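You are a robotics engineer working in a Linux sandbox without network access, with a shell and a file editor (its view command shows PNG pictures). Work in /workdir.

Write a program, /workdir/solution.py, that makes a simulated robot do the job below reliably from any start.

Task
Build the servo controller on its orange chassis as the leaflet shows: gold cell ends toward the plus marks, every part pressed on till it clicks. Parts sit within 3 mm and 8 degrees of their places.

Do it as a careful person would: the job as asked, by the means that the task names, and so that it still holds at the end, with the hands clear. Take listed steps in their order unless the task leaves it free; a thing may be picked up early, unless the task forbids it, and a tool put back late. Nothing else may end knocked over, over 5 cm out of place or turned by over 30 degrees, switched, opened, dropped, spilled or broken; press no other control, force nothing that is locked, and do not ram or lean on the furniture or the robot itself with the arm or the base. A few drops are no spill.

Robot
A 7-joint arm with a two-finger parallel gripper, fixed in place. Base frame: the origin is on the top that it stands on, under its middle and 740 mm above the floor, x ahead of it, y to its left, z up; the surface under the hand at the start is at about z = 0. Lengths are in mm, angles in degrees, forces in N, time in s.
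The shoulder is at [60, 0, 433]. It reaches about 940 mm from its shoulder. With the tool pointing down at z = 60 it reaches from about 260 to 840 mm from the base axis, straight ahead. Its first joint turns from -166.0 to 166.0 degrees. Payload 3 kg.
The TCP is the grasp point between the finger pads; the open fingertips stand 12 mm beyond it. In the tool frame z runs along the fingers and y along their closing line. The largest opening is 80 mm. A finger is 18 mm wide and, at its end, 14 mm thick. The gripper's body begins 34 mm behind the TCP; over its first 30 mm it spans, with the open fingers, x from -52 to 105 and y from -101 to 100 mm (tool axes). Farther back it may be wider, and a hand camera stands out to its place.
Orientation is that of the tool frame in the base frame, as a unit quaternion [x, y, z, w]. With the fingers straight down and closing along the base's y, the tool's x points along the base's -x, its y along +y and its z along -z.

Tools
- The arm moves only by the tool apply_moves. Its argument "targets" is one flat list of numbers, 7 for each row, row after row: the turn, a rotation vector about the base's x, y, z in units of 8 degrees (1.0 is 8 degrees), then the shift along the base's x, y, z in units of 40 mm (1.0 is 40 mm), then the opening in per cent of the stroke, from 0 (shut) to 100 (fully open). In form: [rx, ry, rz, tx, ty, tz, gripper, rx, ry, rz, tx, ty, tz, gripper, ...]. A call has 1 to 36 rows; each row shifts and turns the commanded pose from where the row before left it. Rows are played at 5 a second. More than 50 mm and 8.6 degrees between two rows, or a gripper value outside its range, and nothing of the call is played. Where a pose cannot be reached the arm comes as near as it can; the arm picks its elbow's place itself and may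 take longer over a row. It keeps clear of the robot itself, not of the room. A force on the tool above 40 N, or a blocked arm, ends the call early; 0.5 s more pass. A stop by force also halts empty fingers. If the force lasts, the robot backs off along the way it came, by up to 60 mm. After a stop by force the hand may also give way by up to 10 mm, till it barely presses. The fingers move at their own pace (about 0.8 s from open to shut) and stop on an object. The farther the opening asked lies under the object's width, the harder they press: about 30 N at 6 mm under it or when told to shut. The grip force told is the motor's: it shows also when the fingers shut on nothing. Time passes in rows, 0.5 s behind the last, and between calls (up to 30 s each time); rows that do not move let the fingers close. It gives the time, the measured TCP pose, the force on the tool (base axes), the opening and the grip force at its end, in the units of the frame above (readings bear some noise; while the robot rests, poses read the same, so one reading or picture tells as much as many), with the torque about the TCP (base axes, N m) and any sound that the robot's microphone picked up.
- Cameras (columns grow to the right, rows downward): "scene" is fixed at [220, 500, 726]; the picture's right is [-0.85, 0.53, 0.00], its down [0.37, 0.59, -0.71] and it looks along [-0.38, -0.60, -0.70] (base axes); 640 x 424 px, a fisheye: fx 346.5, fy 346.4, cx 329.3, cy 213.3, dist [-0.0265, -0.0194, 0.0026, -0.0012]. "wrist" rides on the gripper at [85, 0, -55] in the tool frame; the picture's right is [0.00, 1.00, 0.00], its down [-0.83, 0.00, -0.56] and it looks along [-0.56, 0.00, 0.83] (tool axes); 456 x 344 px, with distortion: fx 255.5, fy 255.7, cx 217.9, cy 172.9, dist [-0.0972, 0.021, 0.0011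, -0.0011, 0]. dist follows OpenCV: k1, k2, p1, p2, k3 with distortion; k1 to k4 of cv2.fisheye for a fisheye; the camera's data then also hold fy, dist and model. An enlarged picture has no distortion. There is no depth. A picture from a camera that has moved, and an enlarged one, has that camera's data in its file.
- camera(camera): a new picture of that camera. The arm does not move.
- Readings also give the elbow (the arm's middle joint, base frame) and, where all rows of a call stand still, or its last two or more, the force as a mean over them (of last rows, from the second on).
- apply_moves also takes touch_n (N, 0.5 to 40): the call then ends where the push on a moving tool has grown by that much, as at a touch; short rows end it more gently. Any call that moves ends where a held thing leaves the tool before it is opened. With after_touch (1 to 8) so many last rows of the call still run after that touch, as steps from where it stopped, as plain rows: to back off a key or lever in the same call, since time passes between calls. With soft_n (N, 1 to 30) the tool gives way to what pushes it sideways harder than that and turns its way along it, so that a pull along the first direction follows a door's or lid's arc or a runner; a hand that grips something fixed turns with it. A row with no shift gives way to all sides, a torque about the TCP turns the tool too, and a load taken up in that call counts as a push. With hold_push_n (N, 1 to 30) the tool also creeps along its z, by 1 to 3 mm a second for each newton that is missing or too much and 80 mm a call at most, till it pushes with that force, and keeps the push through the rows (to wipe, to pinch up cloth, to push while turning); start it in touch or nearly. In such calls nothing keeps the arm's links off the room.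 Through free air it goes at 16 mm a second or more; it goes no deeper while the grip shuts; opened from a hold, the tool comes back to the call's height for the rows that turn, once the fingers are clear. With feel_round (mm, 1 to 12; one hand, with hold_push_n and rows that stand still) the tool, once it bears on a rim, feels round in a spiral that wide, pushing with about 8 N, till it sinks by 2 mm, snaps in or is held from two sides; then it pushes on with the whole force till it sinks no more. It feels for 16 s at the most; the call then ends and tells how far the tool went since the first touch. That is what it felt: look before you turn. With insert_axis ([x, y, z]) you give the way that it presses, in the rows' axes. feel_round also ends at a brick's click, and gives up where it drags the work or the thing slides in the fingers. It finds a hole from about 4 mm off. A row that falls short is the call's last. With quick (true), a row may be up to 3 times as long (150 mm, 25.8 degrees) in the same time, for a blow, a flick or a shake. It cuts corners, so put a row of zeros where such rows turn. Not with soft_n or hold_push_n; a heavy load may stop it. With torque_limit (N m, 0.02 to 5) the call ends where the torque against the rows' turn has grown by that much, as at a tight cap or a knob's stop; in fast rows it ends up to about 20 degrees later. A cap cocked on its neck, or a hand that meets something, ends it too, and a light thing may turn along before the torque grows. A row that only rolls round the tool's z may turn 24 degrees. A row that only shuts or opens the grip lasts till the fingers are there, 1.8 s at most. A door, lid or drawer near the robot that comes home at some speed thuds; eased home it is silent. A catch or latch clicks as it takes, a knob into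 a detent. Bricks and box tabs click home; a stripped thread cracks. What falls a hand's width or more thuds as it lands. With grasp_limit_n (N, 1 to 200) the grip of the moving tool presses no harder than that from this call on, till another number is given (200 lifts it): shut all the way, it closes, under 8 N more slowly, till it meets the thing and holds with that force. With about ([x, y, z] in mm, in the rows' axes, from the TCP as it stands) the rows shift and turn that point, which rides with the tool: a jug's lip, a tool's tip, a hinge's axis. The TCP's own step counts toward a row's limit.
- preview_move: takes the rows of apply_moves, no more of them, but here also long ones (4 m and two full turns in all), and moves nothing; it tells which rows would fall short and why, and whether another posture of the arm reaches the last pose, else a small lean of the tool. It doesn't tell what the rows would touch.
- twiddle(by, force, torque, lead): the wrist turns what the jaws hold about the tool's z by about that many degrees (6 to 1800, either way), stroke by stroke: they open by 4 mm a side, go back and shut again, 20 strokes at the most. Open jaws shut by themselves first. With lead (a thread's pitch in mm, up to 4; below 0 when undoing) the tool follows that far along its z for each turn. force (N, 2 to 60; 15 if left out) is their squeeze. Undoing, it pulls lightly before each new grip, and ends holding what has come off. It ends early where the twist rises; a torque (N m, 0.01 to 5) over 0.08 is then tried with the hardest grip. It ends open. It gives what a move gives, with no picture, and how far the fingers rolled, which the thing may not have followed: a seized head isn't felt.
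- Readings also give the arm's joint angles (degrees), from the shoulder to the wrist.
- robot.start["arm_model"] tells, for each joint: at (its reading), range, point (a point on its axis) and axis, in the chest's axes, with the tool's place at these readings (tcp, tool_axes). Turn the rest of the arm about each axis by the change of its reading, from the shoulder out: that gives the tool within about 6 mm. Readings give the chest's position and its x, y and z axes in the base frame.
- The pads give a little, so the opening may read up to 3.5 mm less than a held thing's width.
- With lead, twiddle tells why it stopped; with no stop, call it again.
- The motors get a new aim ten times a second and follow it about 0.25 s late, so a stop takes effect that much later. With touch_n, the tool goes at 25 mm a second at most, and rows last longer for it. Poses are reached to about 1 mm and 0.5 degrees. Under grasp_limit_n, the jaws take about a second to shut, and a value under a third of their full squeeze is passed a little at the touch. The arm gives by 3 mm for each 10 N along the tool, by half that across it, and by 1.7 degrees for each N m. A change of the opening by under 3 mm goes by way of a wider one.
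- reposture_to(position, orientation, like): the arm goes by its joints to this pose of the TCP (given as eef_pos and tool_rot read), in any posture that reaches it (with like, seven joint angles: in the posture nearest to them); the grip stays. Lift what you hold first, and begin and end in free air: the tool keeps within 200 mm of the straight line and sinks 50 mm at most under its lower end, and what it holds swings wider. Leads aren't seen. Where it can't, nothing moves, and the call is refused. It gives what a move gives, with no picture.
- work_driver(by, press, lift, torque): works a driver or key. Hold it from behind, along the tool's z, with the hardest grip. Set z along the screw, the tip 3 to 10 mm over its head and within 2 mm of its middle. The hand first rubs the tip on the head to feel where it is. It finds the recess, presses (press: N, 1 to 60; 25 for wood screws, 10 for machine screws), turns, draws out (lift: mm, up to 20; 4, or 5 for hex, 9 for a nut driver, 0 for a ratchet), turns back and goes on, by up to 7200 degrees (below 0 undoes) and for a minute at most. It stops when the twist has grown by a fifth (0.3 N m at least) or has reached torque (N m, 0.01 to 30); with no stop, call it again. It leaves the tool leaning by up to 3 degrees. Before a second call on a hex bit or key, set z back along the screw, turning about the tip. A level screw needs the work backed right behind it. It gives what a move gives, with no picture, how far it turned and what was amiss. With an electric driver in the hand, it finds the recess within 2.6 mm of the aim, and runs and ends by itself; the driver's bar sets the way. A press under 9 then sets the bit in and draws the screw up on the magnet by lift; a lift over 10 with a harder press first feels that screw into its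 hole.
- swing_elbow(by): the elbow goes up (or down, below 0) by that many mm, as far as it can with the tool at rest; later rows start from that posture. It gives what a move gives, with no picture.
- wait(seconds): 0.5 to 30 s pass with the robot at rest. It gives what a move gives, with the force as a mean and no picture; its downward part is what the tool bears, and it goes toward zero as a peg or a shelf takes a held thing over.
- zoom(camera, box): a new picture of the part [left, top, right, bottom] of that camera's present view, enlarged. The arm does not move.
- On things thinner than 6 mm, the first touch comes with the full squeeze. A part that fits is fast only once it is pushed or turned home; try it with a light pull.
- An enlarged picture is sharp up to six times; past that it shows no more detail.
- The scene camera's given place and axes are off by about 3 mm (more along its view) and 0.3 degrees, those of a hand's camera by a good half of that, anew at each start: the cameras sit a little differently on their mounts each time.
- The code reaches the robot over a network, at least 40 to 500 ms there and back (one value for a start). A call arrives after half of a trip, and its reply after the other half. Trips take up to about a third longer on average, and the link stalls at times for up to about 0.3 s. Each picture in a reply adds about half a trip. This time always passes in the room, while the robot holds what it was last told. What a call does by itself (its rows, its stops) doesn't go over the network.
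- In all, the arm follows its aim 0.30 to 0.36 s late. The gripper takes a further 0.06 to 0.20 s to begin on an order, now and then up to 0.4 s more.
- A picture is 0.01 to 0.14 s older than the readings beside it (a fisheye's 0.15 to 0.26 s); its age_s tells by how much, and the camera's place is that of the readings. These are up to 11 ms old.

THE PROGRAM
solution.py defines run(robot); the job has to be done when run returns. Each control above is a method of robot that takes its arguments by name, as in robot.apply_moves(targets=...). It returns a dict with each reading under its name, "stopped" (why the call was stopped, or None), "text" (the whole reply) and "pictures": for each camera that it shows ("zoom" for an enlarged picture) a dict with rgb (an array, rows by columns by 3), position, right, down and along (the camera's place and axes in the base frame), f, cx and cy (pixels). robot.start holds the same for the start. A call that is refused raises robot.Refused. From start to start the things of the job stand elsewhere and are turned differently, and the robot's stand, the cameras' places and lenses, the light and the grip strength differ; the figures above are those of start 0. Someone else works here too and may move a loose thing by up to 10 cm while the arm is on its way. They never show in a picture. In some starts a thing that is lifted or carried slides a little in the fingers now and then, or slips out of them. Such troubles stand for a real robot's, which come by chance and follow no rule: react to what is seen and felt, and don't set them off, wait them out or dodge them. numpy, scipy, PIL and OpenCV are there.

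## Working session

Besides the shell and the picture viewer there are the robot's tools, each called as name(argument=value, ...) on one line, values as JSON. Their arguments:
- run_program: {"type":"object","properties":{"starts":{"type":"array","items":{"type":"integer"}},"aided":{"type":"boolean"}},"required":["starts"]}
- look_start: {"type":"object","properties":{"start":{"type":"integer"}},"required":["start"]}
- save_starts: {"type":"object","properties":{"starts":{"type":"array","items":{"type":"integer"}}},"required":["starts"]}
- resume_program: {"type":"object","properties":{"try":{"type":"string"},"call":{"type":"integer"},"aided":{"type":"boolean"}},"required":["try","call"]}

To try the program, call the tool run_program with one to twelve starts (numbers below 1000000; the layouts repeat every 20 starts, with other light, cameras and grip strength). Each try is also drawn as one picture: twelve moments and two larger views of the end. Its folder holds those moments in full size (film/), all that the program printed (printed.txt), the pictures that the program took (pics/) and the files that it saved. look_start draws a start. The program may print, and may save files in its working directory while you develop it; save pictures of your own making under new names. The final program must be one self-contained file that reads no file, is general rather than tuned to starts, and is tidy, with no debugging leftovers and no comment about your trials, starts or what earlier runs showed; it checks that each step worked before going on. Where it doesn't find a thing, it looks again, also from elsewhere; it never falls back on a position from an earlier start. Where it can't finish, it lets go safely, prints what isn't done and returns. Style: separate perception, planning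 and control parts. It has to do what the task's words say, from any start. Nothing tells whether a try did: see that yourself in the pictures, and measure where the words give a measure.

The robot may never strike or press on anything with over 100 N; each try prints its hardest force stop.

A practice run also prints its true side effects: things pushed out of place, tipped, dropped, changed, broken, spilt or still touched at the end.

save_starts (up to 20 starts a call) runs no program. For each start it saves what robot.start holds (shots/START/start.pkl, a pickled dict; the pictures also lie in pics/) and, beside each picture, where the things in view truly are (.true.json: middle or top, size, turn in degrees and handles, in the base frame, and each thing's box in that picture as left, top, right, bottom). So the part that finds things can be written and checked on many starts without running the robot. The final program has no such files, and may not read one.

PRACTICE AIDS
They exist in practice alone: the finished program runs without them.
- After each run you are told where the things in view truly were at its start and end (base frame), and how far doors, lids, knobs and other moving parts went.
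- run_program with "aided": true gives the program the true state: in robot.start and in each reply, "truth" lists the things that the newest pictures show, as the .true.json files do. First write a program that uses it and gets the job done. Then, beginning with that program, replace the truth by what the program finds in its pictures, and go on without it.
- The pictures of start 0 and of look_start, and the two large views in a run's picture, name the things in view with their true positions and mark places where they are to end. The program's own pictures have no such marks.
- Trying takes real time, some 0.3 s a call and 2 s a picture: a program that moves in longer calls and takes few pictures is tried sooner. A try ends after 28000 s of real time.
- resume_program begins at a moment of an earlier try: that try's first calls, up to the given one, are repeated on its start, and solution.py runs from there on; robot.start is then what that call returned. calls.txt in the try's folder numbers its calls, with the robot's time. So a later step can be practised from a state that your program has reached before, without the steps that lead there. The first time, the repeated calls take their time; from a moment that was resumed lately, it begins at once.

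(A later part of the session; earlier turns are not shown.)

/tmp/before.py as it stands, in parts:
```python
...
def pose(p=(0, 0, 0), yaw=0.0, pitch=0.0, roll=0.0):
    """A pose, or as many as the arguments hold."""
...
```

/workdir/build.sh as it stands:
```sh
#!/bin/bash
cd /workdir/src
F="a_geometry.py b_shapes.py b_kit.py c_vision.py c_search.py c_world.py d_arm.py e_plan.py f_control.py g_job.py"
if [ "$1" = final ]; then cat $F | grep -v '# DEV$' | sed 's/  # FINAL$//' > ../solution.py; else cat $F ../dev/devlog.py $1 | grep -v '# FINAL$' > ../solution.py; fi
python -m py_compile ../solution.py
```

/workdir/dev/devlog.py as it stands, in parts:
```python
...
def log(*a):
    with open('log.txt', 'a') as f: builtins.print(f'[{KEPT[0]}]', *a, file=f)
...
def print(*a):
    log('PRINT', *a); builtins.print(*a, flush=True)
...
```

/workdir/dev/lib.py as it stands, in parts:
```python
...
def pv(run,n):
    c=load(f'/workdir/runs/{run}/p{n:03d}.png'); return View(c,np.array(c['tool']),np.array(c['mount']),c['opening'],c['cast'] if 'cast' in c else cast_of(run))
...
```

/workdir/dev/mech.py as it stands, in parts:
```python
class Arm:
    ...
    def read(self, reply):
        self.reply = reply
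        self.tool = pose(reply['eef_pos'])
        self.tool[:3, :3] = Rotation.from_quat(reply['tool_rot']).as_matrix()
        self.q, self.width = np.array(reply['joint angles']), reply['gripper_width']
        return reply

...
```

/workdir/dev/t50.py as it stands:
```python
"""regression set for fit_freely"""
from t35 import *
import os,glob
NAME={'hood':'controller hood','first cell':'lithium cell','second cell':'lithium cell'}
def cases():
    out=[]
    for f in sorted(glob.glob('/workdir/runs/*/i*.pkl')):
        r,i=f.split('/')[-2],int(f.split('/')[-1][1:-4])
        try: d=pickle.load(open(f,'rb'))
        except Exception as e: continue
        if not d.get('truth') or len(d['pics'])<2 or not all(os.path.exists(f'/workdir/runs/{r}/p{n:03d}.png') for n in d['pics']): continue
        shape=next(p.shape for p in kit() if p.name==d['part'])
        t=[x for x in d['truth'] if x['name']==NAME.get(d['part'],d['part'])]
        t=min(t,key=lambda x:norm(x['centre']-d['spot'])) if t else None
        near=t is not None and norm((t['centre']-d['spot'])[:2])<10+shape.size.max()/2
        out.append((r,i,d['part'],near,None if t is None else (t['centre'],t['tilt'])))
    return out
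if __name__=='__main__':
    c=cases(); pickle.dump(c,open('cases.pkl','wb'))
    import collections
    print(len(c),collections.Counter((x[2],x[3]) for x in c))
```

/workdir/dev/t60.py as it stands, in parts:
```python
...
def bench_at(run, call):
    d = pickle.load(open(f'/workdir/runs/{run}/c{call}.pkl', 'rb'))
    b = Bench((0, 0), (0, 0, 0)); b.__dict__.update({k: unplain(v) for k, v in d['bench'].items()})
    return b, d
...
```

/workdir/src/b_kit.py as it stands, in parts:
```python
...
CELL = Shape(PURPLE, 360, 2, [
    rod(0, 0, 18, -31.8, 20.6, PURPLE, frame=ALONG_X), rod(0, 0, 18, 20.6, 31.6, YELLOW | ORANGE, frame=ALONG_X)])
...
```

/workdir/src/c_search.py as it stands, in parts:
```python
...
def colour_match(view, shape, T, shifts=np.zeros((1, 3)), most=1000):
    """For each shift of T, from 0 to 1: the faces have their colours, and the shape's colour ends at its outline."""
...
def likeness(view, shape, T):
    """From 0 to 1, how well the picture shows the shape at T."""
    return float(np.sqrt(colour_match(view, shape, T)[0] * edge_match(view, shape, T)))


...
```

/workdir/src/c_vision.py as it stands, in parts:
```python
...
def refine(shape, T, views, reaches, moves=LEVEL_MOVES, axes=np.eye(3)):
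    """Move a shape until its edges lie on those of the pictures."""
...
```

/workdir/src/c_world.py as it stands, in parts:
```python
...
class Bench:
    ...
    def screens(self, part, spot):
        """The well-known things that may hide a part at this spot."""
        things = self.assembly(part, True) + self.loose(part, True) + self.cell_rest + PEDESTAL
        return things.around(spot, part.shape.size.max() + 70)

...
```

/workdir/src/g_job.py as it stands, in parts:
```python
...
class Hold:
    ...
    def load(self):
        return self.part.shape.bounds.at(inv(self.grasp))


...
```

```bash
cd /workdir; cat dev/devlog.py | head -120; python - <<'E'
import json
for n in (160,173,174,175,176,177,178,179,180,181,182,183,184):
    d=json.load(open(f'runs/062_start132/p{n}.json'))
    t=d.get('truth')
    if n==160: print(d.keys())
    if t: print(n,[(x['name'][:8],x['centre'][2]) for x in t if x['name'] not in ('cell rest',) and 'leaf' not in x['name']])
E
```

```text
import json, time, sys
np.set_printoptions(suppress=True, precision=1, linewidth=200)
KEPT = [0]
def log(*a):
    with open('log.txt', 'a') as f: builtins.print(f'[{KEPT[0]}]', *a, file=f)
import builtins
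def print(*a):
    log('PRINT', *a); builtins.print(*a, flush=True)
def clock():
    return round(time.process_time())
def keep(p, arm):
    KEPT[0] += 1
    n = f'p{KEPT[0]:03d}'
    cv2.imwrite(n + '.png', np.asarray(p['rgb'])[:, :, ::-1])
    json.dump({**{k: (x.tolist() if hasattr(x, 'tolist') else x) for k, x in p.items() if k != 'rgb'}, 'cast': arm.balance.cast.tolist(), 'opening': arm.width, 'tool': arm.wide.tool.tolist(), 'mount': arm.mount.tolist()}, open(n + '.json', 'w'))
def keep_map(B):
    import pickle
    pickle.dump({'wood': B.wood, 'chassis': B.chassis, 'places': [p.place for p in B.parts], **{k: (getattr(B, k).frames, getattr(B, k).halves) for k in ('walls', 'leaflet', 'cell_rest', 'strangers', 'scene_camera')}}, open('bench.pkl', 'wb'))
import pickle
W = [None]
class Watched:
    def __init__(self, robot, calls=0):
        self.r, self.calls, self.truth = robot, calls, None
        self.start, self.Refused = robot.start, robot.Refused
        W[0] = self
    def __getattr__(self, name):
        def call(**k):
            reply = getattr(self.r, name)(**k)
            self.calls += 1
            if reply.get('truth') and name == 'camera': self.truth = reply['truth']
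            return reply
        return call
def truth(part, T, axes=None):
    t = W[0].truth
    if not t: return ''
    t = t['things'] if isinstance(t, dict) else t
    name = {'hood': 'controller hood', 'first cell': 'lithium cell', 'second cell': 'lithium cell'}.get(part.name, part.name)
    c = carry(T, part.shape.middle)
    t = sorted([x for x in t if x['name'] == name], key=lambda x: norm(np.array(x['centre']) - c))
    if not t: return 'T?'
    d = np.array(t[0]['centre']) - c
    if axes is not None: d = d @ axes[:3, :3]
    per = part.shape.period or 1e-9
    return f"T{d} yaw {(t[0]['yaw'] - heading(T) + per / 2) % per - per / 2:.1f} tilt {t[0].get('tilt')}"
def plain(x):
    if isinstance(x, Boxes): return ('B', x.frames, x.halves)
    if isinstance(x, View): return ('V', {**vars(x), 'blurs': {}, 'screens': None})
    if isinstance(x, Part): return ('P', {k: v for k, v in vars(x).items() if k != 'shape'})
    if isinstance(x, list): return ('L', [plain(i) for i in x])
    return ('X', x)
def unplain(x):
    if x[0] == 'B': return Boxes(x[1], x[2])
    if x[0] == 'V':
        v = View.__new__(View); v.__dict__.update(x[1]); v.screens = Boxes(); v.muted = ~(v.clear > 0); return v
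    if x[0] == 'P':
        p = next(p for p in kit() if p.name == x[1]['name'])
        p.place, p.fitted = x[1]['place'], x[1]['fitted']
        p.seat[:3, :3] = x[1]['seat'][:3, :3]
        return p
    if x[0] == 'L': return [unplain(i) for i in x[1]]
    return x[1]
def checkpoint(part, arm, bench):
    log(f'== {part.name}  cpu {clock()} call {W[0].calls}')
    pickle.dump({'bench': {k: plain(v) for k, v in vars(bench).items()}, 'mount': arm.mount, 'aim': arm.aim, 'opening': arm.opening, 'clicks': arm.clicks, 'biases': arm.camera_biases, 'shades': arm.balance.counts, 'kept': KEPT[0]},
                open(f'c{W[0].calls}.pkl', 'wb'))
RESUME = None
def resumed(robot, arm, bench):
    if RESUME is None: return arm, bench
    folder, call = RESUME
    d = pickle.load(open(f'/workdir/runs/{folder}/c{call}.pkl', 'rb'))
    robot.calls = call
    for v in d['bench']['views'][1]: arm.balance.learn(v[1]['rgb'])
    arm.mount, arm.opening = d['mount'], d['opening']; KEPT[0] = d['kept']; arm.camera_biases = d['biases']
    bench.__dict__.update({k: unplain(v) for k, v in d['bench'].items()})
    return arm, bench
def keep_inspection(part, spot, bench, n):
    pickle.dump({'bench': {k: plain(v) for k, v in vars(bench).items() if k != 'views'}, 'part': part.name, 'spot': spot, 'pics': [KEPT[0] - 2 * i for i in range(n)], 'truth': W[0].truth}, open(f'i{KEPT[0]}.pkl', 'wb'))
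_fit_plain = Fitter.fit
def _fit_checked(self, part):
    if part.shape is HOOD:
        b = self.bench
        if self.scout.look_at(carry(b.chassis, (0, -10, 30)), 300, heading(self.arm.tool) + 180, 0, b.room()):
            v = self.arm.zoom(carry(b.chassis, CUBE * (100, 60, 5) + (0, 0, 35)))
            xy = np.stack(np.meshgrid(np.arange(-105, 105, .5), np.arange(62, -64, -.5), 36.), -1)[:, :, 0]
            cv2.imwrite('cells.png', v.lookup(v.rgb, v.project(carry(b.chassis, xy)))[..., ::-1])
            bad = [(p.name, truth(p, p.place)) for p in b.parts if p.fitted]
            log('CHECK', ' '.join(t.split(']')[0].replace('T[', '(') + ')' for n, t in bad))
    _fit_plain(self, part)
Fitter.fit = _fit_checked
dict_keys(['position', 'right', 'down', 'along', 'f', 'cx', 'cy', 'age_s', 'cast', 'opening', 'tool', 'mount'])
```

```bash
cd /workdir; sed -n '725,800p;860,875p' runs/062_start132/calls.txt | cut -c1-200; ls runs/062_start132/pics | tail -5
```

```text
725 1146.7 s apply_moves
726 1147.8 s reposture_to
727 1150.6 s apply_moves
728 1154.0 s apply_moves
729 1155.5 s apply_moves
730 1157.0 s apply_moves
731 1158.5 s apply_moves
732 1160.1 s apply_moves
733 1161.6 s apply_moves
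734 1163.2 s apply_moves
735 1164.8 s apply_moves
736 1166.8 s apply_moves
737 1168.5 s reposture_to
738 1171.2 s apply_moves
739 1174.6 s apply_moves
740 1176.1 s apply_moves
741 1177.7 s apply_moves
742 1179.2 s apply_moves
743 1180.7 s apply_moves
744 1182.2 s apply_moves
745 1183.8 s apply_moves
746 1185.3 s apply_moves
747 1186.8 s apply_moves
748 1188.4 s apply_moves
749 1189.6 s apply_moves
750 1191.3 s reposture_to
751 1194.1 s apply_moves
752 1197.4 s apply_moves
753 1199.0 s apply_moves
754 1200.5 s apply_moves
755 1202.0 s apply_moves
756 1203.6 s apply_moves
757 1205.1 s apply_moves
758 1206.6 s apply_moves
759 1208.3 s apply_moves
760 1210.3 s apply_moves
761 1213.1 s reposture_to
762 1214.6 s apply_moves
763 1214.9 s camera
764 1215.3 s zoom
765 1218.2 s apply_moves
766 1218.5 s camera
767 1218.9 s zoom
768 1220.8 s apply_moves
769 1222.6 s apply_moves
770 1225.5 s apply_moves
771 1227.2 s apply_moves
772 1227.5 s camera
773 1227.9 s zoom
774 1229.8 s apply_moves
775 1231.6 s apply_moves
776 1233.3 s apply_moves
777 1236.4 s reposture_to
778 1238.1 s reposture_to
779 1239.8 s reposture_to
780 1241.2 s reposture_to
781 1244.6 s apply_moves
782 1247.5 s apply_moves
783 1249.2 s apply_moves
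784 1250.4 s apply_moves
785 1251.9 s apply_moves
786 1253.6 s apply_moves
787 1255.7 s reposture_to
788 1257.8 s reposture_to
789 1260.5 s apply_moves
790 1263.9 s apply_moves
791 1265.4 s apply_moves
792 1266.9 s apply_moves
793 1268.5 s apply_moves
794 1270.0 s apply_moves
795 1271.5 s apply_moves
796 1273.3 s apply_moves
797 1275.0 s reposture_to
798 1277.8 s apply_moves
799 1281.1 s apply_moves
800 1282.7 s apply_moves
860 1381.9 s apply_moves
861 1383.4 s apply_moves
862 1384.9 s apply_moves
863 1386.5 s apply_moves
864 1388.0 s apply_moves
865 1389.5 s apply_moves
866 1391.5 s apply_moves
867 1393.0 s apply_moves
894_zoom.png
899_wrist.json
899_wrist.png
900_zoom.json
900_zoom.png
```

```bash
cd /workdir; cat > solution.py <<'E'
def run(robot):
    r = robot.camera(camera='wrist')
    for t in r['truth']:
        print(t['name'], t['centre'], t.get('tilt'), t.get('yaw'))
    r = robot.camera(camera='scene')
    for t in r['truth']:
        print('scene', t['name'], t['centre'], t.get('tilt'), t.get('yaw'))
E
tail -3 runs/062_start132/calls.txt
```

```text
865 1389.5 s apply_moves
866 1391.5 s apply_moves
867 1393.0 s apply_moves
```

resume_program(try="062_start132", call=867, aided=true)

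```text
start 132: the program ran to its end; ended at 1382 s after 2 calls; force stops 0; side effects: none; picture: runs/063_start132/film.png
truly, at the start (base frame, mm): main board middle [628.0, 77.0, 26.0], turned 152.0 degrees; display module middle [349.0, 164.0, 9.0], turned -82.0 degrees; driver module middle [284.0, 65.0, 11.0], turned -29.0 degrees; relay middle [490.0, -66.0, 11.0], turned 170.0 degrees; fuse middle [449.0, -6.0, 10.0], turned -55.0 degrees; terminal block middle [542.0, -76.0, 10.0], turned -158.0 degrees; buzzer middle [441.0, 55.0, 9.0], turned 161.0 degrees; lithium cell middle [-41.0, -156.0, 9.0], turned -53.0 degrees; lithium cell middle [46.0, -215.0, 9.0], turned -177.0 degrees; controller hood middle [146.0, -420.0, 29.0], turned 110.0 degrees; knob middle [-5.0, -294.0, 9.0], turned 99.0 degrees; joint servo middle [610.0, 211.0, 16.0], turned 51.0 degrees; thumb nut middle [541.0, 258.0, 7.0], turned -135.0 degrees; index pin middle [587.0, 311.0, 33.0], turned -135.0 degrees; joint servo middle [653.0, 259.0, 16.0], turned -129.0 degrees; pin stand middle [587.0, 311.0, 11.0], turned -135.0 degrees
truly, at the end (base frame, mm): main board middle [314.0, -101.0, 50.0], turned -135.0 degrees; display module middle [356.0, -59.0, 43.0], turned -135.0 degrees; driver module middle [334.0, -81.0, 44.0], turned 45.0 degrees; relay middle [316.0, -99.0, 45.0], turned 45.0 degrees; fuse middle [300.0, -115.0, 44.0], turned -135.0 degrees; terminal block middle [285.0, -130.0, 44.0], turned 45.0 degrees; controller hood middle [297.0, -85.0, 52.0], turned -135.0 degrees; knob middle [267.0, -149.0, 75.0], turned -35.0 degrees; cell rest middle [117.0, -159.0, 7.0], turned -135.0 degrees; servo controller leaflet middle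 [520.0, -308.0, 133.0], turned -135.0 degrees
main board [314.0, -101.0, 50.0] 0 -135.0
display module [356.0, -59.0, 43.0] 0 -135.0
driver module [334.0, -81.0, 44.0] 0 45.0
relay [316.0, -99.0, 45.0] 0 45.0
fuse [300.0, -115.0, 44.0] 0 -135.0
terminal block [285.0, -130.0, 44.0] 0 45.0
lithium cell [238.0, -99.0, 38.0] 0 -136.0
lithium cell [311.0, -26.0, 36.0] 0 -136.0
controller hood [297.0, -85.0, 52.0] 0 -135.0
knob [267.0, -149.0, 75.0] 0 -35.0
cell rest [117.0, -159.0, 7.0] 0 -135.0
servo controller leaflet [520.0, -308.0, 133.0] 0 -135.0
scene main board [314.0, -101.0, 50.0] 0 -135.0
scene display module [356.0, -59.0, 43.0] 0 -135.0
scene driver module [334.0, -81.0, 44.0] 0 45.0
scene relay [316.0, -99.0, 45.0] 0 45.0
scene fuse [300.0, -115.0, 44.0] 0 -135.0
scene terminal block [285.0, -130.0, 44.0] 0 45.0
scene controller hood [297.0, -85.0, 52.0] 0 -135.0
scene knob [267.0, -149.0, 75.0] 0 -35.0
scene cell rest [117.0, -159.0, 7.0] 0 -135.0
scene servo controller leaflet [520.0, -308.0, 133.0] 0 -135.0
```

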